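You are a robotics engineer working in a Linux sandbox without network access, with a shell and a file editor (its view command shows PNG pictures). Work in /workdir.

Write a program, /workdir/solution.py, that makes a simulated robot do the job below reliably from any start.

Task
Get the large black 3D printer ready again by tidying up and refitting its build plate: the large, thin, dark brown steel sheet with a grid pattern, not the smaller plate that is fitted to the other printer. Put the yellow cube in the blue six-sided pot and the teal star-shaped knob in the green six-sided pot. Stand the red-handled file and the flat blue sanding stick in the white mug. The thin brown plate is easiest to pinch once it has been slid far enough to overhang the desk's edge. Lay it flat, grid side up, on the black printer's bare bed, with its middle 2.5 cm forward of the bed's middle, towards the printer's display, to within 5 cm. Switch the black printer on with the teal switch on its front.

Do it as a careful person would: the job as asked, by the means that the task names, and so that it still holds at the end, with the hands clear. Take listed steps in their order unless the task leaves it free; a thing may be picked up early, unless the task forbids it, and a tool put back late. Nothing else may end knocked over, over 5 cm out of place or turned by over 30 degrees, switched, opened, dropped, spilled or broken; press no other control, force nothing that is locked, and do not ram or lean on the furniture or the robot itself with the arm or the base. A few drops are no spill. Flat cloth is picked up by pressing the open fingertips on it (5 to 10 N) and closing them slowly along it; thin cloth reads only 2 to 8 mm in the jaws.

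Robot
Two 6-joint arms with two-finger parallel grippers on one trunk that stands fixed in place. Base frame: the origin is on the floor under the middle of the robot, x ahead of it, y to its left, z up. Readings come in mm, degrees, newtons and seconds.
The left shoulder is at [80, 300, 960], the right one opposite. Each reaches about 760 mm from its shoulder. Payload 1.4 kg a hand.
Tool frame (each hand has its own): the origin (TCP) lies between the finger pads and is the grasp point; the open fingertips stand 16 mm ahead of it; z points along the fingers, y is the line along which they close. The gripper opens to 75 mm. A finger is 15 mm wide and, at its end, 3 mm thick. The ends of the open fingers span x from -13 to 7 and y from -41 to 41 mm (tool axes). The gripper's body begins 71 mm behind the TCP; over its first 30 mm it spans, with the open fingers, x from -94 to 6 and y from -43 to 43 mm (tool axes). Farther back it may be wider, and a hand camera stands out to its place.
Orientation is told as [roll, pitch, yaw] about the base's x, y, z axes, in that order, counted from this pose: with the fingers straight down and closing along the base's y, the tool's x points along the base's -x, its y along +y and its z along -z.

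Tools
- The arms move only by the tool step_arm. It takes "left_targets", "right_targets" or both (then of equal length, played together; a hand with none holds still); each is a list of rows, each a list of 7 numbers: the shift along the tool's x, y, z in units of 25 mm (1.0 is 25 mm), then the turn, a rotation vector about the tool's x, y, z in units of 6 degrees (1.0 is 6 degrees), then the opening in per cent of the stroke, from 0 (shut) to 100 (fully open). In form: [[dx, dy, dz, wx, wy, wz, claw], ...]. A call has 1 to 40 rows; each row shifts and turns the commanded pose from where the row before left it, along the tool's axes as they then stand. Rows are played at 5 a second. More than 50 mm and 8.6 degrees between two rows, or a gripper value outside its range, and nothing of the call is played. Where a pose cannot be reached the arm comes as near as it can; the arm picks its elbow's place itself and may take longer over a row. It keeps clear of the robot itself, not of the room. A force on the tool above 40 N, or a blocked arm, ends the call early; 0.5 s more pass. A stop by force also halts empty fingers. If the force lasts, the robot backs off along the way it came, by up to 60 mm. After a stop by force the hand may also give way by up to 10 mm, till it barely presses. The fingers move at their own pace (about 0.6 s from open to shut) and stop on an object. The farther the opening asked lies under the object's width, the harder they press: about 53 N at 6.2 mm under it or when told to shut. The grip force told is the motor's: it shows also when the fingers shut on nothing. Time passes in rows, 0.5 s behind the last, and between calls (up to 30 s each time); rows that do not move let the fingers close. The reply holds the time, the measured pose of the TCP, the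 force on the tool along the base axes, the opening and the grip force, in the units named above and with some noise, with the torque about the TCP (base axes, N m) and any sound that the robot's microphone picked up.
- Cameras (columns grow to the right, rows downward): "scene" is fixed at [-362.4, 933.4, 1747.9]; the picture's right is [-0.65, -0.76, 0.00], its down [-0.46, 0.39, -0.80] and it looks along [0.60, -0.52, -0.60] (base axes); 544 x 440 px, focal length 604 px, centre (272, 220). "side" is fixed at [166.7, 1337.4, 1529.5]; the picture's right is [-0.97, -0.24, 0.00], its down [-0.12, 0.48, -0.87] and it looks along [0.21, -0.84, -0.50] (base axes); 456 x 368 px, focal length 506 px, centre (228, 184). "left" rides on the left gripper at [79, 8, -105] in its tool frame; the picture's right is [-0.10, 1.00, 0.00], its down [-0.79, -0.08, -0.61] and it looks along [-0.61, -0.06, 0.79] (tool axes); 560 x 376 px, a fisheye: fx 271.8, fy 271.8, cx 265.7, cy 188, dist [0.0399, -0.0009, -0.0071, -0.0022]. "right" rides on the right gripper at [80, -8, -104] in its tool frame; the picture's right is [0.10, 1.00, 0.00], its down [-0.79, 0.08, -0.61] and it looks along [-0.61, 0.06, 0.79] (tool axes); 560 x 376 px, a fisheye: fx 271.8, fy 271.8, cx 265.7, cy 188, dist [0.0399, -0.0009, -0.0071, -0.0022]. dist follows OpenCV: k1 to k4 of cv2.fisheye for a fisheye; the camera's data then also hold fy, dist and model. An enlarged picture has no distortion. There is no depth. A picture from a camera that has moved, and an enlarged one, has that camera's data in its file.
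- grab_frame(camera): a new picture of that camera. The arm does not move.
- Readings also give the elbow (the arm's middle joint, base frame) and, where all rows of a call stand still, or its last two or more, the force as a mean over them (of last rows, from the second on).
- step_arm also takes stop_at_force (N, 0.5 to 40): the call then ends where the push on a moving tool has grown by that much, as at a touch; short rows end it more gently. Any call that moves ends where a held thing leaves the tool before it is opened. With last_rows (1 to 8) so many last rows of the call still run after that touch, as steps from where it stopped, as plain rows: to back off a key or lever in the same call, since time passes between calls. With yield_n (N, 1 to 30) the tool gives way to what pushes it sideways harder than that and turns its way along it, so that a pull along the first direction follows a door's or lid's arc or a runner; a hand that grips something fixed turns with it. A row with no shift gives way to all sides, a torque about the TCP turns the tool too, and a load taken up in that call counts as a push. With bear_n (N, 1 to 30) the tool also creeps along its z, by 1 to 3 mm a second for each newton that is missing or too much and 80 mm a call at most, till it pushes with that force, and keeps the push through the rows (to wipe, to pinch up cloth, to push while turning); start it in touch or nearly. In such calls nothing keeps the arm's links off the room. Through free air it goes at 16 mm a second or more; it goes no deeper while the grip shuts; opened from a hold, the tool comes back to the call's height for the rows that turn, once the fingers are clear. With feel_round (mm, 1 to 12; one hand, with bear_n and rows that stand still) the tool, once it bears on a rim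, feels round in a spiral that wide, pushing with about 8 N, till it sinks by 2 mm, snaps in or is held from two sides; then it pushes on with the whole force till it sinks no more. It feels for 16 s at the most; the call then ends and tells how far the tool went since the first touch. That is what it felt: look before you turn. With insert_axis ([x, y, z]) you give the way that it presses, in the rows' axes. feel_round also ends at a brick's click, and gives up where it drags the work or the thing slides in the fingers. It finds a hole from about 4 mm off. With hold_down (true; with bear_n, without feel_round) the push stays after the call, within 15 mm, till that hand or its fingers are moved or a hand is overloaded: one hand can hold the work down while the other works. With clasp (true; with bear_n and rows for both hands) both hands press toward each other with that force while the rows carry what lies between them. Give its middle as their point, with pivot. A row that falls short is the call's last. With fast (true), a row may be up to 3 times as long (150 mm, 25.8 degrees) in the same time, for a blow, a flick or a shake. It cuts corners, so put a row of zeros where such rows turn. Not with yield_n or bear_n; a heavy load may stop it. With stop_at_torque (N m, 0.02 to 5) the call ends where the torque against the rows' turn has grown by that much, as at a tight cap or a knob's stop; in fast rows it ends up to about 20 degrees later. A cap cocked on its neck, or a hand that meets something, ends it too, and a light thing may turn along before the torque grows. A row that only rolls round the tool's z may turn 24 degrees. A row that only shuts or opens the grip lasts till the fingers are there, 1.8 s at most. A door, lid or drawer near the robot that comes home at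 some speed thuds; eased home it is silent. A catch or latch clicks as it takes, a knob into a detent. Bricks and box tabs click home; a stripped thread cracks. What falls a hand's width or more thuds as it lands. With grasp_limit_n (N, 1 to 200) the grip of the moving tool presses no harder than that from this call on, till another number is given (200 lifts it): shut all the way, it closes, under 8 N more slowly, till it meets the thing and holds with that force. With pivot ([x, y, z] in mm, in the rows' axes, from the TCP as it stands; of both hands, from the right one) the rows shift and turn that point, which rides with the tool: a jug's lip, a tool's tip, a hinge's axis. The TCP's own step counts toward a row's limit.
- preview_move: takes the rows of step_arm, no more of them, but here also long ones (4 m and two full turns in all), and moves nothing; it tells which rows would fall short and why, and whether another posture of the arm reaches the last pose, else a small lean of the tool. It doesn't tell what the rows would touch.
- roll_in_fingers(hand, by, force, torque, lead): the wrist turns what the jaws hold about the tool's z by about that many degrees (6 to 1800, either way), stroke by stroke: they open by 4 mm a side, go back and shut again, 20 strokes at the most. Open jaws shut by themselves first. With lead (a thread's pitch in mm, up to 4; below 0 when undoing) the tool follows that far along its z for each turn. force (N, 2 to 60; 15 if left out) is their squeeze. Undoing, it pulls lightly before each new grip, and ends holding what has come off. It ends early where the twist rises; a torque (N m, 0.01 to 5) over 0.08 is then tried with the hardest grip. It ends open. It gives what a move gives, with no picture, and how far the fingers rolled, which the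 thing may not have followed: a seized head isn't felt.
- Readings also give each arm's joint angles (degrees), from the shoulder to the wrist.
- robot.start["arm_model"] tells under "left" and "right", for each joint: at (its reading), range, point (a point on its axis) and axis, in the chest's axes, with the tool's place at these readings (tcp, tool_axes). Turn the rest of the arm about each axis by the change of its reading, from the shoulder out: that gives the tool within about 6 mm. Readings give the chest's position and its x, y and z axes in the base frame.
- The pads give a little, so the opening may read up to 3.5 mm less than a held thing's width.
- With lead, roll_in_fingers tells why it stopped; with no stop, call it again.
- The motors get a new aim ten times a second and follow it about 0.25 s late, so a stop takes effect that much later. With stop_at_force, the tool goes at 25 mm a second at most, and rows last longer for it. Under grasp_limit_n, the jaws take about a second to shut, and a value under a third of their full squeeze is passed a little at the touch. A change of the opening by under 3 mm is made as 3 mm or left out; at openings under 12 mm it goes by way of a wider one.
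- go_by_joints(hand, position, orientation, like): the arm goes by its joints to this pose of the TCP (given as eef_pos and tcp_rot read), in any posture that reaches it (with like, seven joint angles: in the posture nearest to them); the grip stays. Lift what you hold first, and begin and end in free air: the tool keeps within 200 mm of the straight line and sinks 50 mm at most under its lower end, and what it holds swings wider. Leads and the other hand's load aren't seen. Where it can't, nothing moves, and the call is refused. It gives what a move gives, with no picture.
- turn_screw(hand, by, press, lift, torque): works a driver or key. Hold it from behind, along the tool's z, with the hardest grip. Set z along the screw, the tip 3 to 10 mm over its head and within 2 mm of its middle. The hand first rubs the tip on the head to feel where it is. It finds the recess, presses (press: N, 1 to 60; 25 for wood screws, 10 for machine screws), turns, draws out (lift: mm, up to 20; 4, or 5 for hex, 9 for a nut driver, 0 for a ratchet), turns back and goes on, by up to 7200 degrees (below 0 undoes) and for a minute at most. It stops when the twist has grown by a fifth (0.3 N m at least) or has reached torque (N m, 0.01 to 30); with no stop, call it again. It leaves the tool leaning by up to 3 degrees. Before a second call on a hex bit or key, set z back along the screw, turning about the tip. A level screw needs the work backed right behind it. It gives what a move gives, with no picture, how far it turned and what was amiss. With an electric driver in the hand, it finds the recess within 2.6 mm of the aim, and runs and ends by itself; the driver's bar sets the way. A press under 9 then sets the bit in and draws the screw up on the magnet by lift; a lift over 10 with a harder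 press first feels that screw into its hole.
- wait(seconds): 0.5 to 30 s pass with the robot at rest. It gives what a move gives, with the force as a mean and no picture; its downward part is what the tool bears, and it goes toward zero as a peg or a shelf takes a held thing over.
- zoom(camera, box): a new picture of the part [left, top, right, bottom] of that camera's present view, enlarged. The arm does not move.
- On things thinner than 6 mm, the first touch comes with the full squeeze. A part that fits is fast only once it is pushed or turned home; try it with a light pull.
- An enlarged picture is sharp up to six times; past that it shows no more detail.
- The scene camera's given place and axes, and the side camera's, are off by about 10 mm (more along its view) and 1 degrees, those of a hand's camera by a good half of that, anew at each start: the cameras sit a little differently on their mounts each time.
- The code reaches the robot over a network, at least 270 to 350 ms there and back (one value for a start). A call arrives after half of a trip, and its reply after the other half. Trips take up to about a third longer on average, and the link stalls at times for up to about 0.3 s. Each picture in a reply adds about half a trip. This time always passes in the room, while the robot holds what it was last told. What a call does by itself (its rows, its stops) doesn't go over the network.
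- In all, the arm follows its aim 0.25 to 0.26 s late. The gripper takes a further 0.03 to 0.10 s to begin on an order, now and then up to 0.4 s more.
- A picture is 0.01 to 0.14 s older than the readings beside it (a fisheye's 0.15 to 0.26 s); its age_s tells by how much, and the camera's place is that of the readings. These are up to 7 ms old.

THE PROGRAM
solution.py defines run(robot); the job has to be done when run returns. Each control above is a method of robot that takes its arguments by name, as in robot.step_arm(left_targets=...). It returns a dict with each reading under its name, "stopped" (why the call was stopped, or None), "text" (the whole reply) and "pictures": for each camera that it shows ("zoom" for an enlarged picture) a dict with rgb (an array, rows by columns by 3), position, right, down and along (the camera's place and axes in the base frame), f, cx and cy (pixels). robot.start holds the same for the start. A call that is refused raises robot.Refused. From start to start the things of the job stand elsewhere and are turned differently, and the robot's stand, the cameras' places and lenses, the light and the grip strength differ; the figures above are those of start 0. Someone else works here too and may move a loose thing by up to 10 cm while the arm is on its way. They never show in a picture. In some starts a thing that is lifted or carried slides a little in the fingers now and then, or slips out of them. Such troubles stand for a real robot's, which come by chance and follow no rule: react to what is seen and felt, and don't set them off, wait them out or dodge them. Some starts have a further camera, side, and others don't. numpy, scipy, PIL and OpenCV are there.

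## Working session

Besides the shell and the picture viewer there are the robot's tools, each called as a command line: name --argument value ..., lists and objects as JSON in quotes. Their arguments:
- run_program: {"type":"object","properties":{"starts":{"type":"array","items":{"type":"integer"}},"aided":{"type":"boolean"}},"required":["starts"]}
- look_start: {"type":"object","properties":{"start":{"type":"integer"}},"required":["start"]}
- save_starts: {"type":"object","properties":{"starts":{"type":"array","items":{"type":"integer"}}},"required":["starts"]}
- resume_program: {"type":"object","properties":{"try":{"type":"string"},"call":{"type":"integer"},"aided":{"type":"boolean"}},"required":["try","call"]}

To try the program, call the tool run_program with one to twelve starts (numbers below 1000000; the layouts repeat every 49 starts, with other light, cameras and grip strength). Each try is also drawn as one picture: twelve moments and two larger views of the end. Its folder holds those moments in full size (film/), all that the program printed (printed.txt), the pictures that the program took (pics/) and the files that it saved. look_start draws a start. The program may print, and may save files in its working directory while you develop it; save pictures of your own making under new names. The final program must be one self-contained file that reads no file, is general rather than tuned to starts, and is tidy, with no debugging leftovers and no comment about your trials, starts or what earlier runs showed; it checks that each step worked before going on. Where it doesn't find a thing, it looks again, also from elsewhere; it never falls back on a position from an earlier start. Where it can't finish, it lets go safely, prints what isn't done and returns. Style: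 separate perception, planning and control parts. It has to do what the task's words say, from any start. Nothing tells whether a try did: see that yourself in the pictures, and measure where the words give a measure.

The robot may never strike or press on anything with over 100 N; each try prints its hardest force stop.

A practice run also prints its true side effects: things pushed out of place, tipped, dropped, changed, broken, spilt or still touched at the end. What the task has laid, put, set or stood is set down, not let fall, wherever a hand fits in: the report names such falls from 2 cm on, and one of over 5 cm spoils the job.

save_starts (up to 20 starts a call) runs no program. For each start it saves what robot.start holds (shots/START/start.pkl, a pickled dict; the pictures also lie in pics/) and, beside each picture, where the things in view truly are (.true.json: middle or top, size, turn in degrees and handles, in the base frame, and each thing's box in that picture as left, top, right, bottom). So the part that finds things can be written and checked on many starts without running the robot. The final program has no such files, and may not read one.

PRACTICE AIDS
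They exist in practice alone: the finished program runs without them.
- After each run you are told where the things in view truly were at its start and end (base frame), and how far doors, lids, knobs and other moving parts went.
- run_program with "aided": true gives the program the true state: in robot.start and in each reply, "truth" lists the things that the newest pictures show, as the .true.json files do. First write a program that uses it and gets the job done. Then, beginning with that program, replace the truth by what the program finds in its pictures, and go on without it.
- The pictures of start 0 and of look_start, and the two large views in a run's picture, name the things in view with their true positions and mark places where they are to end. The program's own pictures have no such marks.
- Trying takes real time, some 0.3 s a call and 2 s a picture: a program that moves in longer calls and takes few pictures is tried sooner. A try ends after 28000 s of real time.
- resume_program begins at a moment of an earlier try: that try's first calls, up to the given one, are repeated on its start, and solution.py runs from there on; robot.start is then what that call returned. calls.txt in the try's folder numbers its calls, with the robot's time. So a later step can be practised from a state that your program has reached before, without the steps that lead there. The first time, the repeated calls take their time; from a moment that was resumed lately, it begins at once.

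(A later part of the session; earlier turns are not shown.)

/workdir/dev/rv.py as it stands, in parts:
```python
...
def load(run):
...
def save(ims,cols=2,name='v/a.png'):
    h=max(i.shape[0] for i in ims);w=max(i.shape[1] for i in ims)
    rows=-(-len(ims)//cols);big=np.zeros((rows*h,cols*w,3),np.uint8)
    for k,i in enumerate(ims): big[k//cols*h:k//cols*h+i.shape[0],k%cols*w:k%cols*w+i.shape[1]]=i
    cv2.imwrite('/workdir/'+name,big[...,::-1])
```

View /workdir/runs/032_start329/film.png

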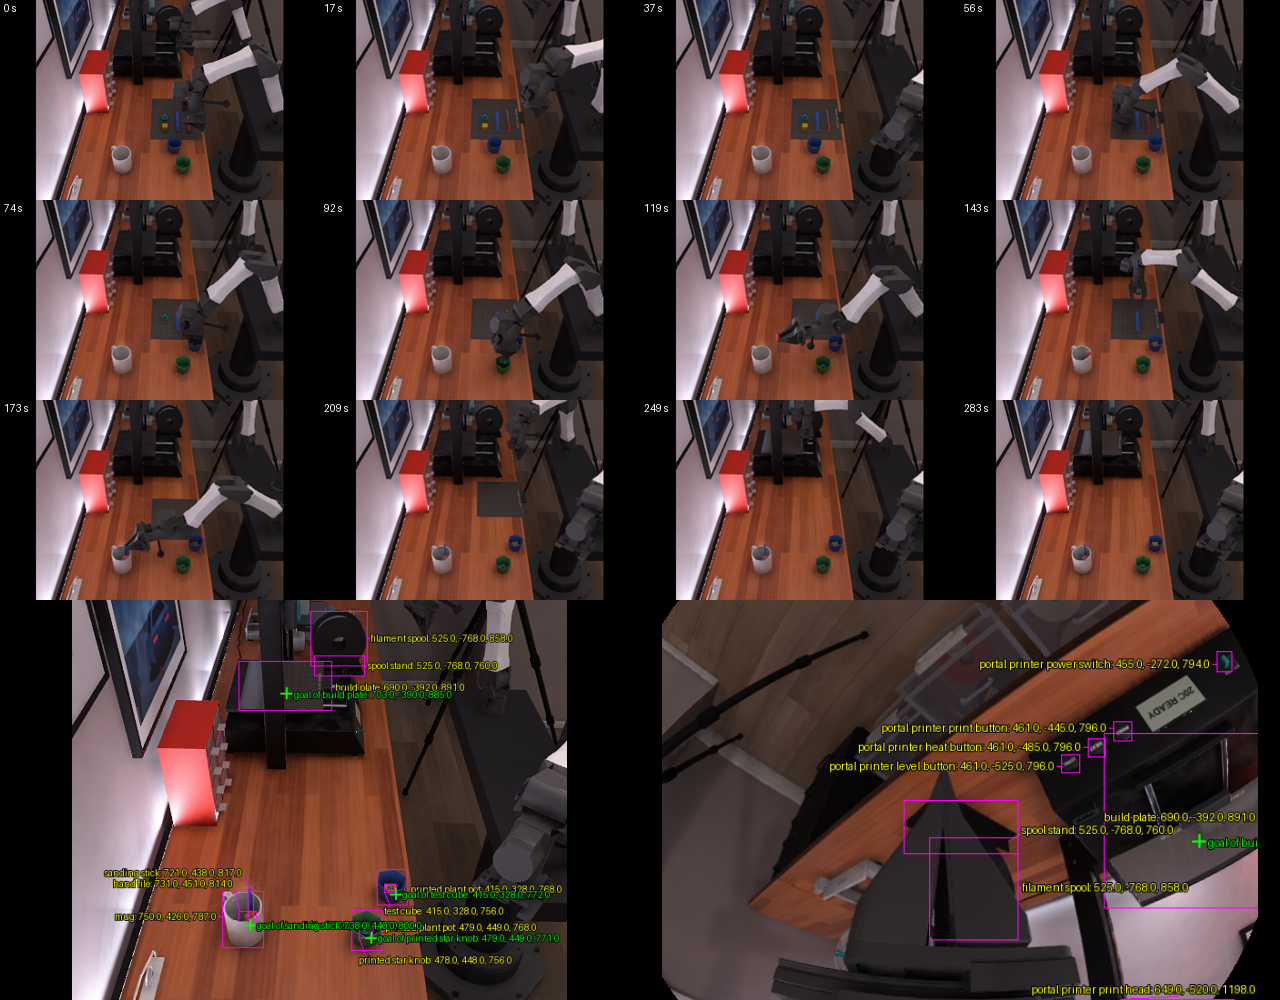

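```bash
cd /workdir && ls runs/032_start329/pics | grep png | head -100; head -70 runs/032_start329/calls.txt | cut -c1-200
```

```text
000_left.png
000_right.png
000_scene.png
000_side.png
005_right.png
009_left.png
011_left.png
014_left.png
016_left.png
019_left.png
022_left.png
026_right.png
029_right.png
033_left.png
040_left.png
042_left.png
045_left.png
047_left.png
054_left.png
056_left.png
063_left.png
069_left.png
072_left.png
078_left.png
089_left.png
094_left.png
097_left.png
106_left.png
118_left.png
122_left.png
125_left.png
127_left.png
137_right.png
139_right.png
141_right.png
143_right.png
146_right.png
148_right.png
168_right.png
171_right.png
173_right.png
182_right.png
1 1.9 s step_arm
2 3.7 s step_arm
3 5.5 s step_arm
4 5.9 s grab_frame
5 8.9 s step_arm
6 11.1 s step_arm
7 11.4 s grab_frame
8 14.4 s step_arm
9 14.7 s grab_frame
10 17.1 s step_arm
11 17.4 s grab_frame
12 19.6 s step_arm
13 19.9 s grab_frame
14 23.4 s step_arm
15 23.8 s grab_frame
16 29.6 s step_arm
17 29.9 s grab_frame
18 36.7 s step_arm
19 41.5 s step_arm
20 41.8 s grab_frame
21 45.2 s step_arm
22 45.5 s grab_frame
23 48.7 s step_arm
24 52.7 s step_arm
25 53.0 s grab_frame
26 55.6 s step_arm
27 57.3 s step_arm
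28 59.3 s step_arm
29 61.8 s step_arm
30 62.0 s grab_frame
31 64.3 s step_arm
32 64.6 s grab_frame
33 67.5 s step_arm
34 67.8 s grab_frame
35 71.0 s step_arm
36 71.3 s grab_frame
37 74.4 s step_arm
38 75.9 s step_arm
39 78.2 s step_arm
40 80.0 s step_arm
41 80.3 s grab_frame
42 83.1 s step_arm
43 83.4 s grab_frame
44 86.0 s step_arm
45 87.2 s step_arm
46 89.3 s step_arm
47 92.5 s step_arm
48 92.8 s grab_frame
49 96.1 s step_arm
50 97.3 s step_arm
51 99.5 s step_arm
52 101.3 s step_arm
53 101.6 s grab_frame
54 105.2 s step_arm
55 105.5 s grab_frame
56 108.2 s step_arm
57 109.4 s step_arm
58 111.6 s step_arm
59 115.1 s step_arm
60 115.4 s grab_frame
61 119.0 s step_arm
62 121.5 s step_arm
63 122.4 s step_arm
64 123.5 s step_arm
65 125.3 s step_arm
66 126.9 s step_arm
67 128.5 s step_arm
68 130.1 s step_arm
69 130.4 s grab_frame
70 132.2 s step_arm
```

```bash
cd /workdir && python3 - <<'E'
from PIL import Image, ImageDraw
import json
d='runs/032_start329/pics/'
names=['016_left','019_left','022_left','033_left','040_left','042_left']
W=Image.new('RGB',(560*3,376*2))
for i,n in enumerate(names):
    im=Image.open(d+n+'.png').convert('RGB')
    j=json.load(open(d+n+'.json'))
    ImageDraw.Draw(im).text((5,5),n+' '+str(j.get('position')),fill='yellow')
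    W.paste(im,((i%3)*560,(i//3)*376))
    print(n,{k:j[k] for k in j if k in('position','time','age_s')})
W.save('/tmp/m329.png')
E
ls runs/032_start329/film
```

```text
016_left {'position': [339.3, 353.9, 1032.1], 'age_s': 0.207}
019_left {'position': [498.1, 239.2, 1047.8], 'age_s': 0.208}
022_left {'position': [481.8, 244.5, 1032.2], 'age_s': 0.191}
033_left {'position': [418.5, 218.6, 888.5], 'age_s': 0.203}
040_left {'position': [401.7, 341.2, 926.5], 'age_s': 0.196}
042_left {'position': [397.9, 447.7, 979.3], 'age_s': 0.182}
00_0s.png
01_17s.png
02_37s.png
03_56s.png
04_74s.png
05_92s.png
06_119s.png
07_143s.png
08_173s.png
09_209s.png
10_249s.png
11_283s.png
```

View /tmp/m329.png

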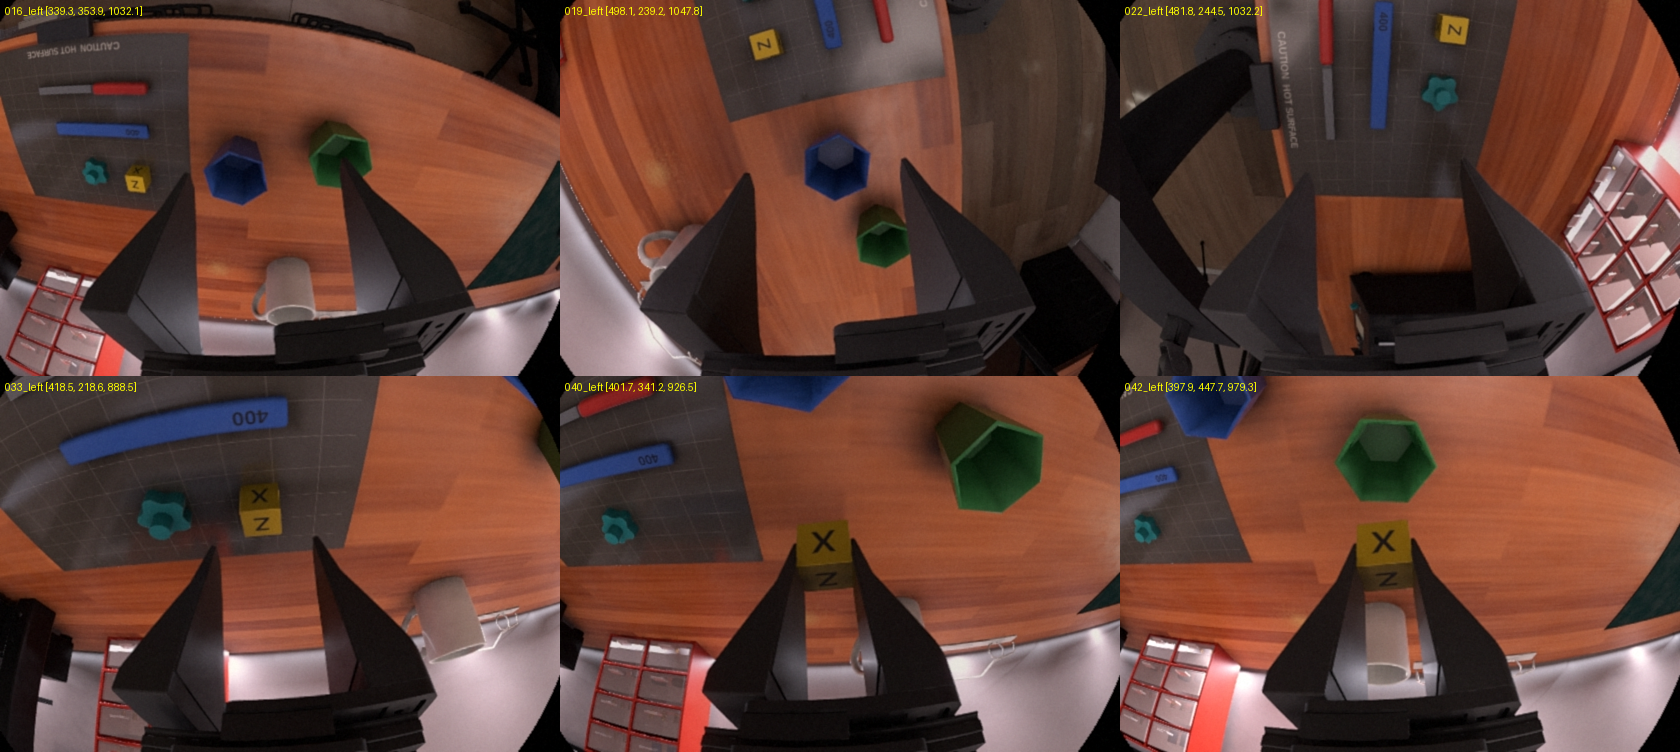

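run_program --starts '[334,335,336,337,338,339,340,341,342,343,344,345]'

```text
start 334: the program ran to its end; ended at 273 s after 138 calls; force stops 0; side effects: none; picture: runs/033_start334/film.png
truly, at the start (base frame, mm): test cube middle [555.0, 164.0, 754.0], turned -90.0 degrees; printed plant pot middle [398.0, 361.0, 768.0], turned -135.0 degrees; printed star knob middle [555.0, 94.0, 753.0], turned -90.0 degrees; printed plant pot middle [547.0, 302.0, 768.0], turned -13.0 degrees; hand file middle [435.0, 109.0, 747.0], turned -90.0 degrees; mug middle [785.0, 366.0, 787.0], turned 19.0 degrees; sanding stick middle [490.0, 114.0, 745.0], turned -90.0 degrees; build plate middle [488.0, 84.0, 746.0], turned -90.0 degrees; portal printer bed compartment top [728.0, -290.0, 885.0], turned -90.0 degrees; portal printer power switch middle [455.0, -158.0, 794.0], slid to 0.0 (shut 0.0, open 14.0); portal printer print button middle [461.0, -345.0, 796.0], slid to -0.0 (shut 0.0, open 3.0); portal printer heat button middle [461.0, -385.0, 796.0], slid to -0.0 (shut 0.0, open 3.0); portal printer level button middle [461.0, -425.0, 796.0], slid to -0.0 (shut 0.0, open 3.0); middle desk unit top drawer middle [578.0, 232.0, 627.0], slid to 0.0 (shut 0.0, open 400.0); portal printer bed middle [740.0, -290.0, 875.0], slid to -70.0 (shut -70.0, open 90.0); filament spool middle [525.0, -668.0, 858.0], turned -172.0 degrees
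truly, at the end (base frame, mm): test cube middle [397.0, 357.0, 756.0], turned -87.0 degrees; printed plant pot middle [398.0, 359.0, 768.0], turned -134.0 degrees; printed star knob middle [547.0, 302.0, 756.0], turned -70.0 degrees; printed plant pot middle [547.0, 302.0, 768.0], turned -13.0 degrees; hand file middle [768.0, 347.0, 814.0], turned 82.0 degrees; mug middle [785.0, 366.0, 787.0], turned 19.0 degrees; sanding stick middle [746.0, 361.0, 817.0], turned -162.0 degrees; build plate middle [699.0, -292.0, 892.0], turned -90.0 degrees; portal printer bed compartment top [728.0, -290.0, 885.0], turned -90.0 degrees; portal printer power switch middle [455.0, -172.0, 794.0], slid to 14.0 (shut 0.0, open 14.0); portal printer level button middle [461.0, -425.0, 796.0], slid to -0.0 (shut 0.0, open 3.0); portal printer heat button middle [461.0, -385.0, 796.0], slid to -0.0 (shut 0.0, open 3.0); filament spool middle [525.0, -668.0, 858.0], turned -172.0 degrees; spool stand front roller middle [471.0, -676.0, 762.0], turned to 0.4 degrees (shut 0.0, open 360.0); portal printer print button middle [461.0, -345.0, 796.0], slid to -0.0 (shut 0.0, open 3.0); spool stand middle [525.0, -668.0, 760.0], turned -82.0 degrees
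truly, parts that move: portal printer power switch slides from 0 (shut) to 14 (open) mm: 0 at the start, 0 to 14 on the way, 14 at the end; portal printer print button slides from 0 (shut) to 3 (open) mm: -0 at the start, -0 to -0 on the way, -0 at the end; portal printer heat button slides from 0 (shut) to 3 (open) mm: -0 at the start, -0 to -0 on the way, -0 at the end; portal printer level button slides from 0 (shut) to 3 (open) mm: -0 at the start, -0 to -0 on the way, -0 at the end; middle desk unit top drawer slides from 0 (shut) to 400 (open) mm: 0 at the start, 0 to 0 on the way, 0 at the end; portal printer bed slides from -70 (shut) to 90 (open) mm: -70 at the start, -70 to -70 on the way, -70 at the end; portal printer gantry slides from 0 (shut) to 250 (open) mm: 250 at the start, 250 to 250 on the way, 250 at the end; portal printer print head slides from -135 (shut) to 135 (open) mm: 130 at the start, 130 to 130 on the way, 130 at the end
All done.

start 335: the program ran to its end; ended at 277 s after 144 calls; force stops 0; side effects: none; picture: runs/033_start335/film.png
truly, at the start (base frame, mm): test cube middle [505.0, 202.0, 754.0], turned -90.0 degrees; printed plant pot middle [402.0, 324.0, 768.0], turned 86.0 degrees; printed star knob middle [505.0, 132.0, 753.0], turned -90.0 degrees; printed plant pot middle [481.0, 416.0, 768.0], turned 179.0 degrees; hand file middle [385.0, 147.0, 747.0], turned -90.0 degrees; mug middle [705.0, 355.0, 787.0], turned -170.0 degrees; sanding stick middle [440.0, 152.0, 745.0], turned -90.0 degrees; build plate middle [438.0, 122.0, 746.0], turned -90.0 degrees; portal printer bed compartment top [678.0, -340.0, 885.0], turned -90.0 degrees; portal printer power switch middle [405.0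, -208.0, 794.0], slid to 0.0 (shut 0.0, open 14.0); portal printer print button middle [411.0, -395.0, 796.0], slid to -0.0 (shut 0.0, open 3.0); portal printer heat button middle [411.0, -435.0, 796.0], slid to -0.0 (shut 0.0, open 3.0); portal printer level button middle [411.0, -475.0, 796.0], slid to -0.0 (shut 0.0, open 3.0); portal printer bed middle [690.0, -340.0, 875.0], slid to -70.0 (shut -70.0, open 90.0); middle desk unit top drawer middle [528.0, 182.0, 627.0], slid to 0.0 (shut 0.0, open 400.0); portal printer gantry middle [618.0, -357.0, 1195.0], slid to 250.0 (shut 0.0, open 250.0)
truly, at the end (base frame, mm): test cube middle [396.0, 325.0, 756.0], turned -96.0 degrees; printed plant pot middle [402.0, 324.0, 768.0], turned 86.0 degrees; printed star knob middle [480.0, 416.0, 756.0], turned -57.0 degrees; printed plant pot middle [481.0, 416.0, 768.0], turned 179.0 degrees; hand file middle [715.0, 369.0, 814.0], turned -57.0 degrees; mug middle [705.0, 355.0, 787.0], turned -170.0 degrees; sanding stick middle [696.0, 355.0, 817.0], turned -174.0 degrees; build plate middle [649.0, -339.0, 891.0], turned -89.0 degrees; portal printer bed compartment top [678.0, -340.0, 885.0], turned -90.0 degrees; portal printer power switch middle [405.0, -222.0, 794.0], slid to 14.0 (shut 0.0, open 14.0); portal printer level button middle [411.0, -475.0, 796.0], slid to -0.0 (shut 0.0, open 3.0); portal printer heat button middle [411.0, -435.0, 796.0], slid to -0.0 (shut 0.0, open 3.0); portal printer print button middle [411.0, -395.0, 796.0], slid to -0.0 (shut 0.0, open 3.0); filament spool middle [475.0, -718.0, 858.0], turned -172.0 degrees; spool stand front roller middle [421.0, -726.0, 762.0], turned to 0.4 degrees (shut 0.0, open 360.0); spool stand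 middle [475.0, -718.0, 760.0], turned -82.0 degrees
truly, parts that move: portal printer power switch slides from 0 (shut) to 14 (open) mm: 0 at the start, 0 to 14 on the way, 14 at the end; portal printer print button slides from 0 (shut) to 3 (open) mm: -0 at the start, -0 to -0 on the way, -0 at the end; portal printer heat button slides from 0 (shut) to 3 (open) mm: -0 at the start, -0 to -0 on the way, -0 at the end; portal printer level button slides from 0 (shut) to 3 (open) mm: -0 at the start, -0 to -0 on the way, -0 at the end; portal printer bed slides from -70 (shut) to 90 (open) mm: -70 at the start, -70 to -70 on the way, -70 at the end; middle desk unit top drawer slides from 0 (shut) to 400 (open) mm: 0 at the start, 0 to 0 on the way, 0 at the end; portal printer gantry slides from 0 (shut) to 250 (open) mm: 250 at the start, 250 to 250 on the way, 250 at the end; portal printer print head slides from -135 (shut) to 135 (open) mm: 130 at the start, 130 to 130 on the way, 130 at the end
All done.

start 336: the program ran to its end; ended at 280 s after 143 calls; force stops 0; side effects: none; picture: runs/033_start336/film.png
truly, at the start (base frame, mm): test cube middle [555.0, 331.0, 754.0], turned -90.0 degrees; printed plant pot middle [444.0, 511.0, 768.0], turned 110.0 degrees; printed star knob middle [555.0, 261.0, 753.0], turned -90.0 degrees; printed plant pot middle [530.0, 471.0, 768.0], turned -90.0 degrees; hand file middle [435.0, 276.0, 747.0], turned -90.0 degrees; mug middle [665.0, 532.0, 787.0], turned -158.0 degrees; sanding stick middle [490.0, 281.0, 745.0], turned -90.0 degrees; build plate middle [488.0, 251.0, 746.0], turned -90.0 degrees; portal printer bed compartment top [728.0, -290.0, 885.0], turned -90.0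 degrees; portal printer power switch middle [455.0, -158.0, 794.0], slid to 0.0 (shut 0.0, open 14.0); portal printer print button middle [461.0, -345.0, 796.0], slid to -0.0 (shut 0.0, open 3.0); portal printer heat button middle [461.0, -385.0, 796.0], slid to -0.0 (shut 0.0, open 3.0); portal printer level button middle [461.0, -425.0, 796.0], slid to -0.0 (shut 0.0, open 3.0); portal printer bed middle [740.0, -290.0, 875.0], slid to -70.0 (shut -70.0, open 90.0); desk light power switch middle [371.0, 893.0, 694.0], slid to 14.0 (shut 0.0, open 14.0); filament spool middle [525.0, -668.0, 858.0], turned -172.0 degrees
truly, at the end (base frame, mm): test cube middle [447.0, 514.0, 756.0], turned -62.0 degrees; printed plant pot middle [444.0, 512.0, 768.0], turned 110.0 degrees; printed star knob middle [529.0, 470.0, 756.0], turned -64.0 degrees; printed plant pot middle [530.0, 471.0, 768.0], turned -90.0 degrees; hand file middle [669.0, 542.0, 814.0], turned -27.0 degrees; mug middle [665.0, 532.0, 787.0], turned -158.0 degrees; sanding stick middle [680.0, 518.0, 817.0], turned -150.0 degrees; build plate middle [688.0, -289.0, 893.0], turned -88.0 degrees; portal printer bed compartment top [728.0, -290.0, 885.0], turned -90.0 degrees; portal printer level button middle [461.0, -425.0, 796.0], slid to -0.0 (shut 0.0, open 3.0); filament spool middle [525.0, -668.0, 858.0], turned -172.0 degrees; portal printer heat button middle [461.0, -385.0, 796.0], slid to -0.0 (shut 0.0, open 3.0); spool stand front roller middle [471.0, -676.0, 762.0], turned to 0.4 degrees (shut 0.0, open 360.0); portal printer print button middle [461.0, -345.0, 796.0], slid to -0.0 (shut 0.0, open 3.0); spool stand middle [525.0, -668.0, 760.0], turned -82.0 degrees
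truly, parts that move: portal printer power switch slides from 0 (shut) to 14 (open) mm: 0 at the start, 0 to 14 on the way, 14 at the end; portal printer print button slides from 0 (shut) to 3 (open) mm: -0 at the start, -0 to -0 on the way, -0 at the end; portal printer heat button slides from 0 (shut) to 3 (open) mm: -0 at the start, -0 to -0 on the way, -0 at the end; portal printer level button slides from 0 (shut) to 3 (open) mm: -0 at the start, -0 to -0 on the way, -0 at the end; portal printer bed slides from -70 (shut) to 90 (open) mm: -70 at the start, -70 to -70 on the way, -70 at the end; desk light power switch slides from 0 (shut) to 14 (open) mm: 14 at the start, 14 to 14 on the way, 14 at the end; portal printer gantry slides from 0 (shut) to 250 (open) mm: 250 at the start, 250 to 250 on the way, 250 at the end; portal printer print head slides from -135 (shut) to 135 (open) mm: 130 at the start, 130 to 130 on the way, 130 at the end
All done.

start 337: the program ran to its end; ended at 295 s after 150 calls; force stops 0; side effects: none; picture: runs/033_start337/film.png
truly, at the start (base frame, mm): test cube middle [505.0, 256.0, 754.0], turned -90.0 degrees; printed plant pot middle [388.0, 446.0, 768.0], turned -33.0 degrees; printed star knob middle [505.0, 186.0, 753.0], turned -90.0 degrees; printed plant pot middle [496.0, 450.0, 768.0], turned -91.0 degrees; hand file middle [385.0, 201.0, 747.0], turned -90.0 degrees; mug middle [659.0, 440.0, 787.0], turned 163.0 degrees; sanding stick middle [440.0, 206.0, 745.0], turned -90.0 degrees; build plate middle [438.0, 176.0, 746.0], turned -90.0 degrees; portal printer bed compartment top [678.0, -440.0, 885.0], turned -90.0 degrees; portal printer power switch middle [405.0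, -308.0, 794.0], slid to 0.0 (shut 0.0, open 14.0); portal printer print button middle [411.0, -495.0, 796.0], slid to -0.0 (shut 0.0, open 3.0); portal printer heat button middle [411.0, -535.0, 796.0], slid to -0.0 (shut 0.0, open 3.0); portal printer level button middle [411.0, -575.0, 796.0], slid to -0.0 (shut 0.0, open 3.0); portal printer bed middle [690.0, -440.0, 875.0], slid to -70.0 (shut -70.0, open 90.0); left desk unit top drawer middle [528.0, 450.0, 627.0], slid to 0.0 (shut 0.0, open 400.0); middle desk unit top drawer middle [528.0, 82.0, 627.0], slid to 0.0 (shut 0.0, open 400.0)
truly, at the end (base frame, mm): test cube middle [386.0, 445.0, 756.0], turned -64.0 degrees; printed plant pot middle [388.0, 446.0, 768.0], turned -34.0 degrees; printed star knob middle [496.0, 449.0, 756.0], turned -47.0 degrees; printed plant pot middle [496.0, 450.0, 768.0], turned -91.0 degrees; hand file middle [665.0, 427.0, 814.0], turned 41.0 degrees; mug middle [659.0, 440.0, 787.0], turned 163.0 degrees; sanding stick middle [666.0, 450.0, 817.0], turned -174.0 degrees; build plate middle [650.0, -441.0, 891.0], turned -90.0 degrees; portal printer bed compartment top [678.0, -440.0, 885.0], turned -90.0 degrees; portal printer power switch middle [405.0, -322.0, 794.0], slid to 14.0 (shut 0.0, open 14.0); portal printer heat button middle [411.0, -535.0, 796.0], slid to -0.0 (shut 0.0, open 3.0); portal printer level button middle [411.0, -575.0, 796.0], slid to -0.0 (shut 0.0, open 3.0); portal printer print button middle [411.0, -495.0, 796.0], slid to -0.0 (shut 0.0, open 3.0); filament spool middle [475.0, -818.0, 858.0], turned -172.0 degrees; spool stand front roller middle [421.0, -826.0, 762.0], turned to 0.4 degrees (shut 0.0, open 360.0); portal printer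 print head middle [599.0, -570.0, 1198.0], slid to 130.0 (shut -135.0, open 135.0)
truly, parts that move: portal printer power switch slides from 0 (shut) to 14 (open) mm: 0 at the start, 0 to 14 on the way, 14 at the end; portal printer print button slides from 0 (shut) to 3 (open) mm: -0 at the start, -0 to -0 on the way, -0 at the end; portal printer heat button slides from 0 (shut) to 3 (open) mm: -0 at the start, -0 to -0 on the way, -0 at the end; portal printer level button slides from 0 (shut) to 3 (open) mm: -0 at the start, -0 to -0 on the way, -0 at the end; portal printer bed slides from -70 (shut) to 90 (open) mm: -70 at the start, -70 to -70 on the way, -70 at the end; left desk unit top drawer slides from 0 (shut) to 400 (open) mm: 0 at the start, 0 to 0 on the way, 0 at the end; middle desk unit top drawer slides from 0 (shut) to 400 (open) mm: 0 at the start, 0 to 0 on the way, 0 at the end; portal printer gantry slides from 0 (shut) to 250 (open) mm: 250 at the start, 250 to 250 on the way, 250 at the end
All done.

start 338: the program ran to its end; ended at 310 s after 162 calls; force stops 0; side effects: none; picture: runs/033_start338/film.png
truly, at the start (base frame, mm): test cube middle [638.0, 210.0, 754.0], turned -90.0 degrees; printed plant pot middle [589.0, 387.0, 768.0], turned 56.0 degrees; printed star knob middle [638.0, 140.0, 753.0], turned -90.0 degrees; printed plant pot middle [710.0, 441.0, 768.0], turned 92.0 degrees; hand file middle [518.0, 155.0, 747.0], turned -90.0 degrees; mug middle [849.0, 283.0, 787.0], turned 16.0 degrees; sanding stick middle [573.0, 160.0, 745.0], turned -90.0 degrees; build plate middle [571.0, 130.0, 746.0], turned -90.0 degrees; portal printer bed compartment top [778.0, -290.0, 885.0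], turned -90.0 degrees; portal printer power switch middle [505.0, -158.0, 794.0], slid to 0.0 (shut 0.0, open 14.0); portal printer print button middle [511.0, -345.0, 796.0], slid to -0.0 (shut 0.0, open 3.0); middle desk unit top drawer middle [628.0, 232.0, 627.0], slid to 0.0 (shut 0.0, open 400.0); portal printer bed middle [790.0, -290.0, 875.0], slid to -70.0 (shut -70.0, open 90.0); filament spool middle [575.0, -668.0, 858.0], turned -172.0 degrees; spool stand front roller middle [521.0, -676.0, 762.0], turned to 0.4 degrees (shut 0.0, open 360.0); spool stand middle [575.0, -668.0, 760.0], turned -82.0 degrees
truly, at the end (base frame, mm): test cube middle [589.0, 383.0, 756.0], turned -80.0 degrees; printed plant pot middle [588.0, 387.0, 768.0], turned 56.0 degrees; printed star knob middle [709.0, 441.0, 756.0], turned -86.0 degrees; printed plant pot middle [710.0, 441.0, 768.0], turned 92.0 degrees; hand file middle [820.0, 272.0, 814.0], turned 33.0 degrees; mug middle [849.0, 283.0, 787.0], turned 16.0 degrees; sanding stick middle [810.0, 290.0, 816.0], turned 0.0 degrees; build plate middle [746.0, -288.0, 891.0], turned -90.0 degrees; portal printer bed compartment top [778.0, -290.0, 885.0], turned -90.0 degrees; portal printer level button middle [511.0, -425.0, 796.0], slid to -0.0 (shut 0.0, open 3.0); portal printer heat button middle [511.0, -385.0, 796.0], slid to -0.0 (shut 0.0, open 3.0); filament spool middle [575.0, -668.0, 858.0], turned -172.0 degrees; spool stand front roller middle [521.0, -676.0, 762.0], turned to 0.4 degrees (shut 0.0, open 360.0); portal printer print button middle [511.0, -345.0, 796.0], slid to -0.0 (shut 0.0, open 3.0); spool stand middle [575.0, -668.0, 760.0], turned -82.0 degrees
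truly, parts that move: portal printer power switch slides from 0 (shut) to 14 (open) mm: 0 at the start, 0 to 14 on the way, 14 at the end; portal printer print button slides from 0 (shut) to 3 (open) mm: -0 at the start, -0 to -0 on the way, -0 at the end; middle desk unit top drawer slides from 0 (shut) to 400 (open) mm: 0 at the start, 0 to 0 on the way, 0 at the end; portal printer bed slides from -70 (shut) to 90 (open) mm: -70 at the start, -70 to -70 on the way, -70 at the end; spool stand front roller turns from 0 (shut) to 360 (open) degrees: 0.4 at the start, 0.4 to 0.4 on the way, 0.4 at the end; portal printer gantry slides from 0 (shut) to 250 (open) mm: 250 at the start, 250 to 250 on the way, 250 at the end; portal printer print head slides from -135 (shut) to 135 (open) mm: 130 at the start, 130 to 130 on the way, 130 at the end; middle desk unit fourth drawer slides from 0 (shut) to 400 (open) mm: 0 at the start, 0 to 0 on the way, 0 at the end
All done.

start 339: the program ran to its end; ended at 305 s after 158 calls; force stops 0; side effects: none; picture: runs/033_start339/film.png
truly, at the start (base frame, mm): test cube middle [555.0, 320.0, 754.0], turned -90.0 degrees; printed plant pot middle [427.0, 498.0, 768.0], turned 78.0 degrees; printed star knob middle [555.0, 250.0, 753.0], turned -90.0 degrees; printed plant pot middle [519.0, 595.0, 768.0], turned 0.0 degrees; hand file middle [435.0, 265.0, 747.0], turned -90.0 degrees; mug middle [727.0, 520.0, 787.0], turned 162.0 degrees; sanding stick middle [490.0, 270.0, 745.0], turned -90.0 degrees; build plate middle [488.0, 240.0, 746.0], turned -90.0 degrees; portal printer bed compartment top [728.0, -290.0, 885.0], turned -90.0 degrees; portal printer power switch middle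 [455.0, -158.0, 794.0], slid to 0.0 (shut 0.0, open 14.0); portal printer print button middle [461.0, -345.0, 796.0], slid to -0.0 (shut 0.0, open 3.0); portal printer heat button middle [461.0, -385.0, 796.0], slid to -0.0 (shut 0.0, open 3.0); portal printer level button middle [461.0, -425.0, 796.0], slid to -0.0 (shut 0.0, open 3.0); portal printer bed middle [740.0, -290.0, 875.0], slid to -70.0 (shut -70.0, open 90.0); desk light power switch middle [371.0, 893.0, 694.0], slid to 14.0 (shut 0.0, open 14.0); filament spool middle [525.0, -668.0, 858.0], turned -172.0 degrees
truly, at the end (base frame, mm): test cube middle [427.0, 496.0, 756.0], turned -63.0 degrees; printed plant pot middle [426.0, 498.0, 768.0], turned 78.0 degrees; printed star knob middle [518.0, 595.0, 756.0], turned -51.0 degrees; printed plant pot middle [519.0, 595.0, 768.0], turned 0.0 degrees; hand file middle [750.0, 502.0, 815.0], turned 100.0 degrees; mug middle [727.0, 520.0, 787.0], turned 162.0 degrees; sanding stick middle [750.0, 525.0, 811.0], turned 12.0 degrees; build plate middle [698.0, -296.0, 893.0], turned -90.0 degrees; portal printer bed compartment top [728.0, -290.0, 885.0], turned -90.0 degrees; portal printer power switch middle [455.0, -172.0, 794.0], slid to 14.0 (shut 0.0, open 14.0); portal printer level button middle [461.0, -425.0, 796.0], slid to -0.0 (shut 0.0, open 3.0); filament spool middle [525.0, -668.0, 858.0], turned -172.0 degrees; portal printer heat button middle [461.0, -385.0, 796.0], slid to -0.0 (shut 0.0, open 3.0); spool stand front roller middle [471.0, -676.0, 762.0], turned to 0.4 degrees (shut 0.0, open 360.0); portal printer print button middle [461.0, -345.0, 796.0], slid to -0.0 (shut 0.0, open 3.0); spool stand middle [525.0, -668.0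, 760.0], turned -82.0 degrees
truly, parts that move: portal printer power switch slides from 0 (shut) to 14 (open) mm: 0 at the start, 0 to 14 on the way, 14 at the end; portal printer print button slides from 0 (shut) to 3 (open) mm: -0 at the start, -0 to -0 on the way, -0 at the end; portal printer heat button slides from 0 (shut) to 3 (open) mm: -0 at the start, -0 to -0 on the way, -0 at the end; portal printer level button slides from 0 (shut) to 3 (open) mm: -0 at the start, -0 to -0 on the way, -0 at the end; portal printer bed slides from -70 (shut) to 90 (open) mm: -70 at the start, -70 to -70 on the way, -70 at the end; desk light power switch slides from 0 (shut) to 14 (open) mm: 14 at the start, 14 to 14 on the way, 14 at the end; portal printer gantry slides from 0 (shut) to 250 (open) mm: 250 at the start, 250 to 250 on the way, 250 at the end; portal printer print head slides from -135 (shut) to 135 (open) mm: 130 at the start, 130 to 130 on the way, 130 at the end
All done.

start 340: the program ran to its end; ended at 290 s after 148 calls; force stops 0; side effects: none; picture: runs/033_start340/film.png
truly, at the start (base frame, mm): test cube middle [505.0, 207.0, 754.0], turned -90.0 degrees; printed plant pot middle [382.0, 478.0, 768.0], turned 19.0 degrees; printed star knob middle [505.0, 137.0, 753.0], turned -90.0 degrees; printed plant pot middle [490.0, 438.0, 768.0], turned -51.0 degrees; hand file middle [385.0, 152.0, 747.0], turned -90.0 degrees; mug middle [724.0, 375.0, 787.0], turned 77.0 degrees; sanding stick middle [440.0, 157.0, 745.0], turned -90.0 degrees; build plate middle [438.0, 127.0, 746.0], turned -90.0 degrees; portal printer bed compartment top [678.0, -440.0, 885.0], turned -90.0 degrees; portal printer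 power switch middle [405.0, -308.0, 794.0], slid to 0.0 (shut 0.0, open 14.0); portal printer print button middle [411.0, -495.0, 796.0], slid to -0.0 (shut 0.0, open 3.0); portal printer heat button middle [411.0, -535.0, 796.0], slid to -0.0 (shut 0.0, open 3.0); portal printer level button middle [411.0, -575.0, 796.0], slid to -0.0 (shut 0.0, open 3.0); portal printer bed middle [690.0, -440.0, 875.0], slid to -70.0 (shut -70.0, open 90.0); left desk unit top drawer middle [528.0, 450.0, 627.0], slid to 0.0 (shut 0.0, open 400.0); middle desk unit top drawer middle [528.0, 82.0, 627.0], slid to 0.0 (shut 0.0, open 400.0)
truly, at the end (base frame, mm): test cube middle [383.0, 476.0, 756.0], turned -73.0 degrees; printed plant pot middle [382.0, 478.0, 768.0], turned 19.0 degrees; printed star knob middle [489.0, 438.0, 756.0], turned -49.0 degrees; printed plant pot middle [490.0, 438.0, 768.0], turned -51.0 degrees; hand file middle [709.0, 350.0, 814.0], turned 38.0 degrees; mug middle [724.0, 375.0, 787.0], turned 77.0 degrees; sanding stick middle [713.0, 375.0, 817.0], turned 96.0 degrees; build plate middle [652.0, -441.0, 891.0], turned -90.0 degrees; portal printer bed compartment top [678.0, -440.0, 885.0], turned -90.0 degrees; portal printer power switch middle [405.0, -322.0, 794.0], slid to 14.0 (shut 0.0, open 14.0); portal printer heat button middle [411.0, -535.0, 796.0], slid to -0.0 (shut 0.0, open 3.0); portal printer level button middle [411.0, -575.0, 796.0], slid to -0.0 (shut 0.0, open 3.0); portal printer print button middle [411.0, -495.0, 796.0], slid to -0.0 (shut 0.0, open 3.0); filament spool middle [475.0, -818.0, 858.0], turned -172.0 degrees; portal printer print head middle [599.0, -570.0, 1198.0], slid to 130.0 (shut -135.0, open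 135.0); spool stand front roller middle [421.0, -826.0, 762.0], turned to 0.4 degrees (shut 0.0, open 360.0)
truly, parts that move: portal printer power switch slides from 0 (shut) to 14 (open) mm: 0 at the start, 0 to 14 on the way, 14 at the end; portal printer print button slides from 0 (shut) to 3 (open) mm: -0 at the start, -0 to -0 on the way, -0 at the end; portal printer heat button slides from 0 (shut) to 3 (open) mm: -0 at the start, -0 to -0 on the way, -0 at the end; portal printer level button slides from 0 (shut) to 3 (open) mm: -0 at the start, -0 to -0 on the way, -0 at the end; portal printer bed slides from -70 (shut) to 90 (open) mm: -70 at the start, -70 to -70 on the way, -70 at the end; left desk unit top drawer slides from 0 (shut) to 400 (open) mm: 0 at the start, 0 to 0 on the way, 0 at the end; middle desk unit top drawer slides from 0 (shut) to 400 (open) mm: 0 at the start, 0 to 0 on the way, 0 at the end; portal printer gantry slides from 0 (shut) to 250 (open) mm: 250 at the start, 250 to 250 on the way, 250 at the end
All done.

start 341: the program ran to its end; ended at 287 s after 150 calls; force stops 0; side effects: none; picture: runs/033_start341/film.png
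truly, at the start (base frame, mm): test cube middle [505.0, 308.0, 754.0], turned -90.0 degrees; printed plant pot middle [356.0, 442.0, 768.0], turned 67.0 degrees; printed star knob middle [505.0, 238.0, 753.0], turned -90.0 degrees; printed plant pot middle [504.0, 552.0, 768.0], turned -121.0 degrees; hand file middle [385.0, 253.0, 747.0], turned -90.0 degrees; mug middle [640.0, 399.0, 787.0], turned -78.0 degrees; sanding stick middle [440.0, 258.0, 745.0], turned -90.0 degrees; build plate middle [438.0, 228.0, 746.0], turned -90.0 degrees; portal printer bed compartment top [678.0, -290.0, 885.0], turned -90.0 degrees; portal printer power switch middle [405.0, -158.0, 794.0], slid to 0.0 (shut 0.0, open 14.0); portal printer print button middle [411.0, -345.0, 796.0], slid to -0.0 (shut 0.0, open 3.0); portal printer heat button middle [411.0, -385.0, 796.0], slid to -0.0 (shut 0.0, open 3.0); portal printer level button middle [411.0, -425.0, 796.0], slid to -0.0 (shut 0.0, open 3.0); portal printer bed middle [690.0, -290.0, 875.0], slid to -70.0 (shut -70.0, open 90.0); desk light power switch middle [321.0, 893.0, 694.0], slid to 14.0 (shut 0.0, open 14.0); filament spool middle [475.0, -668.0, 858.0], turned -172.0 degrees
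truly, at the end (base frame, mm): test cube middle [354.0, 440.0, 756.0], turned -74.0 degrees; printed plant pot middle [356.0, 442.0, 768.0], turned 67.0 degrees; printed star knob middle [503.0, 552.0, 756.0], turned -50.0 degrees; printed plant pot middle [504.0, 552.0, 768.0], turned -121.0 degrees; hand file middle [623.0, 421.0, 815.0], turned -35.0 degrees; mug middle [640.0, 399.0, 787.0], turned -78.0 degrees; sanding stick middle [630.0, 400.0, 817.0], turned -78.0 degrees; build plate middle [654.0, -288.0, 891.0], turned -90.0 degrees; portal printer bed compartment top [678.0, -290.0, 885.0], turned -90.0 degrees; portal printer level button middle [411.0, -425.0, 796.0], slid to -0.0 (shut 0.0, open 3.0); filament spool middle [475.0, -668.0, 858.0], turned -172.0 degrees; portal printer heat button middle [411.0, -385.0, 796.0], slid to -0.0 (shut 0.0, open 3.0); spool stand front roller middle [421.0, -676.0, 762.0], turned to 0.4 degrees (shut 0.0, open 360.0); portal printer print button middle [411.0, -345.0, 796.0], slid to -0.0 (shut 0.0, open 3.0); spool stand middle [475.0, -668.0, 760.0], turned -82.0 degrees; portal printer print head middle [599.0, -420.0, 1198.0], slid to 130.0 (shut -135.0, open 135.0)
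truly, parts that move: portal printer power switch slides from 0 (shut) to 14 (open) mm: 0 at the start, 0 to 14 on the way, 14 at the end; portal printer print button slides from 0 (shut) to 3 (open) mm: -0 at the start, -0 to -0 on the way, -0 at the end; portal printer heat button slides from 0 (shut) to 3 (open) mm: -0 at the start, -0 to -0 on the way, -0 at the end; portal printer level button slides from 0 (shut) to 3 (open) mm: -0 at the start, -0 to -0 on the way, -0 at the end; portal printer bed slides from -70 (shut) to 90 (open) mm: -70 at the start, -70 to -70 on the way, -70 at the end; desk light power switch slides from 0 (shut) to 14 (open) mm: 14 at the start, 14 to 14 on the way, 14 at the end; portal printer gantry slides from 0 (shut) to 250 (open) mm: 250 at the start, 250 to 250 on the way, 250 at the end; portal printer print head slides from -135 (shut) to 135 (open) mm: 130 at the start, 130 to 130 on the way, 130 at the end
All done.

start 342: the program ran to its end; ended at 280 s after 152 calls; force stops 0; side effects: none; picture: runs/033_start342/film.png
truly, at the start (base frame, mm): test cube middle [555.0, 103.0, 754.0], turned -90.0 degrees; printed plant pot middle [440.0, 261.0, 768.0], turned 71.0 degrees; printed star knob middle [555.0, 33.0, 753.0], turned -90.0 degrees; printed plant pot middle [544.0, 299.0, 768.0], turned 4.0 degrees; hand file middle [435.0, 48.0, 747.0], turned -90.0 degrees; mug middle [745.0, 206.0, 787.0], turned 69.0 degrees; sanding stick middle [490.0, 53.0, 745.0], turned -90.0 degrees; build plate middle [488.0, 23.0, 746.0], turned -90.0 degrees; portal printer bed compartment top [728.0, -340.0, 885.0], turned -90.0 degrees; portal printer power switch middle [455.0, -208.0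, 794.0], slid to 0.0 (shut 0.0, open 14.0); portal printer print button middle [461.0, -395.0, 796.0], slid to -0.0 (shut 0.0, open 3.0); portal printer heat button middle [461.0, -435.0, 796.0], slid to -0.0 (shut 0.0, open 3.0); portal printer level button middle [461.0, -475.0, 796.0], slid to -0.0 (shut 0.0, open 3.0); middle desk unit top drawer middle [578.0, 182.0, 627.0], slid to 0.0 (shut 0.0, open 400.0); portal printer bed middle [740.0, -340.0, 875.0], slid to -70.0 (shut -70.0, open 90.0); left desk unit top drawer middle [578.0, 550.0, 627.0], slid to 0.0 (shut 0.0, open 400.0)
truly, at the end (base frame, mm): test cube middle [442.0, 261.0, 756.0], turned -93.0 degrees; printed plant pot middle [440.0, 261.0, 768.0], turned 71.0 degrees; printed star knob middle [543.0, 299.0, 756.0], turned -61.0 degrees; printed plant pot middle [544.0, 299.0, 768.0], turned 4.0 degrees; hand file middle [725.0, 186.0, 814.0], turned 28.0 degrees; mug middle [745.0, 206.0, 787.0], turned 69.0 degrees; sanding stick middle [730.0, 209.0, 817.0], turned -81.0 degrees; build plate middle [695.0, -338.0, 892.0], turned -90.0 degrees; portal printer bed compartment top [728.0, -340.0, 885.0], turned -90.0 degrees; portal printer power switch middle [455.0, -222.0, 794.0], slid to 14.0 (shut 0.0, open 14.0); portal printer level button middle [461.0, -475.0, 796.0], slid to -0.0 (shut 0.0, open 3.0); portal printer heat button middle [461.0, -435.0, 796.0], slid to -0.0 (shut 0.0, open 3.0); portal printer print button middle [461.0, -395.0, 796.0], slid to -0.0 (shut 0.0, open 3.0); filament spool middle [525.0, -718.0, 858.0], turned -172.0 degrees; spool stand front roller middle [471.0, -726.0, 762.0], turned to 0.4 degrees (shut 0.0, open 360.0); spool stand middle [525.0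, -718.0, 760.0], turned -82.0 degrees
truly, parts that move: portal printer power switch slides from 0 (shut) to 14 (open) mm: 0 at the start, 0 to 14 on the way, 14 at the end; portal printer print button slides from 0 (shut) to 3 (open) mm: -0 at the start, -0 to -0 on the way, -0 at the end; portal printer heat button slides from 0 (shut) to 3 (open) mm: -0 at the start, -0 to -0 on the way, -0 at the end; portal printer level button slides from 0 (shut) to 3 (open) mm: -0 at the start, -0 to -0 on the way, -0 at the end; middle desk unit top drawer slides from 0 (shut) to 400 (open) mm: 0 at the start, 0 to 0 on the way, 0 at the end; portal printer bed slides from -70 (shut) to 90 (open) mm: -70 at the start, -70 to -70 on the way, -70 at the end; left desk unit top drawer slides from 0 (shut) to 400 (open) mm: 0 at the start, 0 to 0 on the way, 0 at the end; portal printer gantry slides from 0 (shut) to 250 (open) mm: 250 at the start, 250 to 250 on the way, 250 at the end
All done.

start 343: the program ran to its end; ended at 280 s after 142 calls; force stops 0; side effects: none; picture: runs/033_start343/film.png
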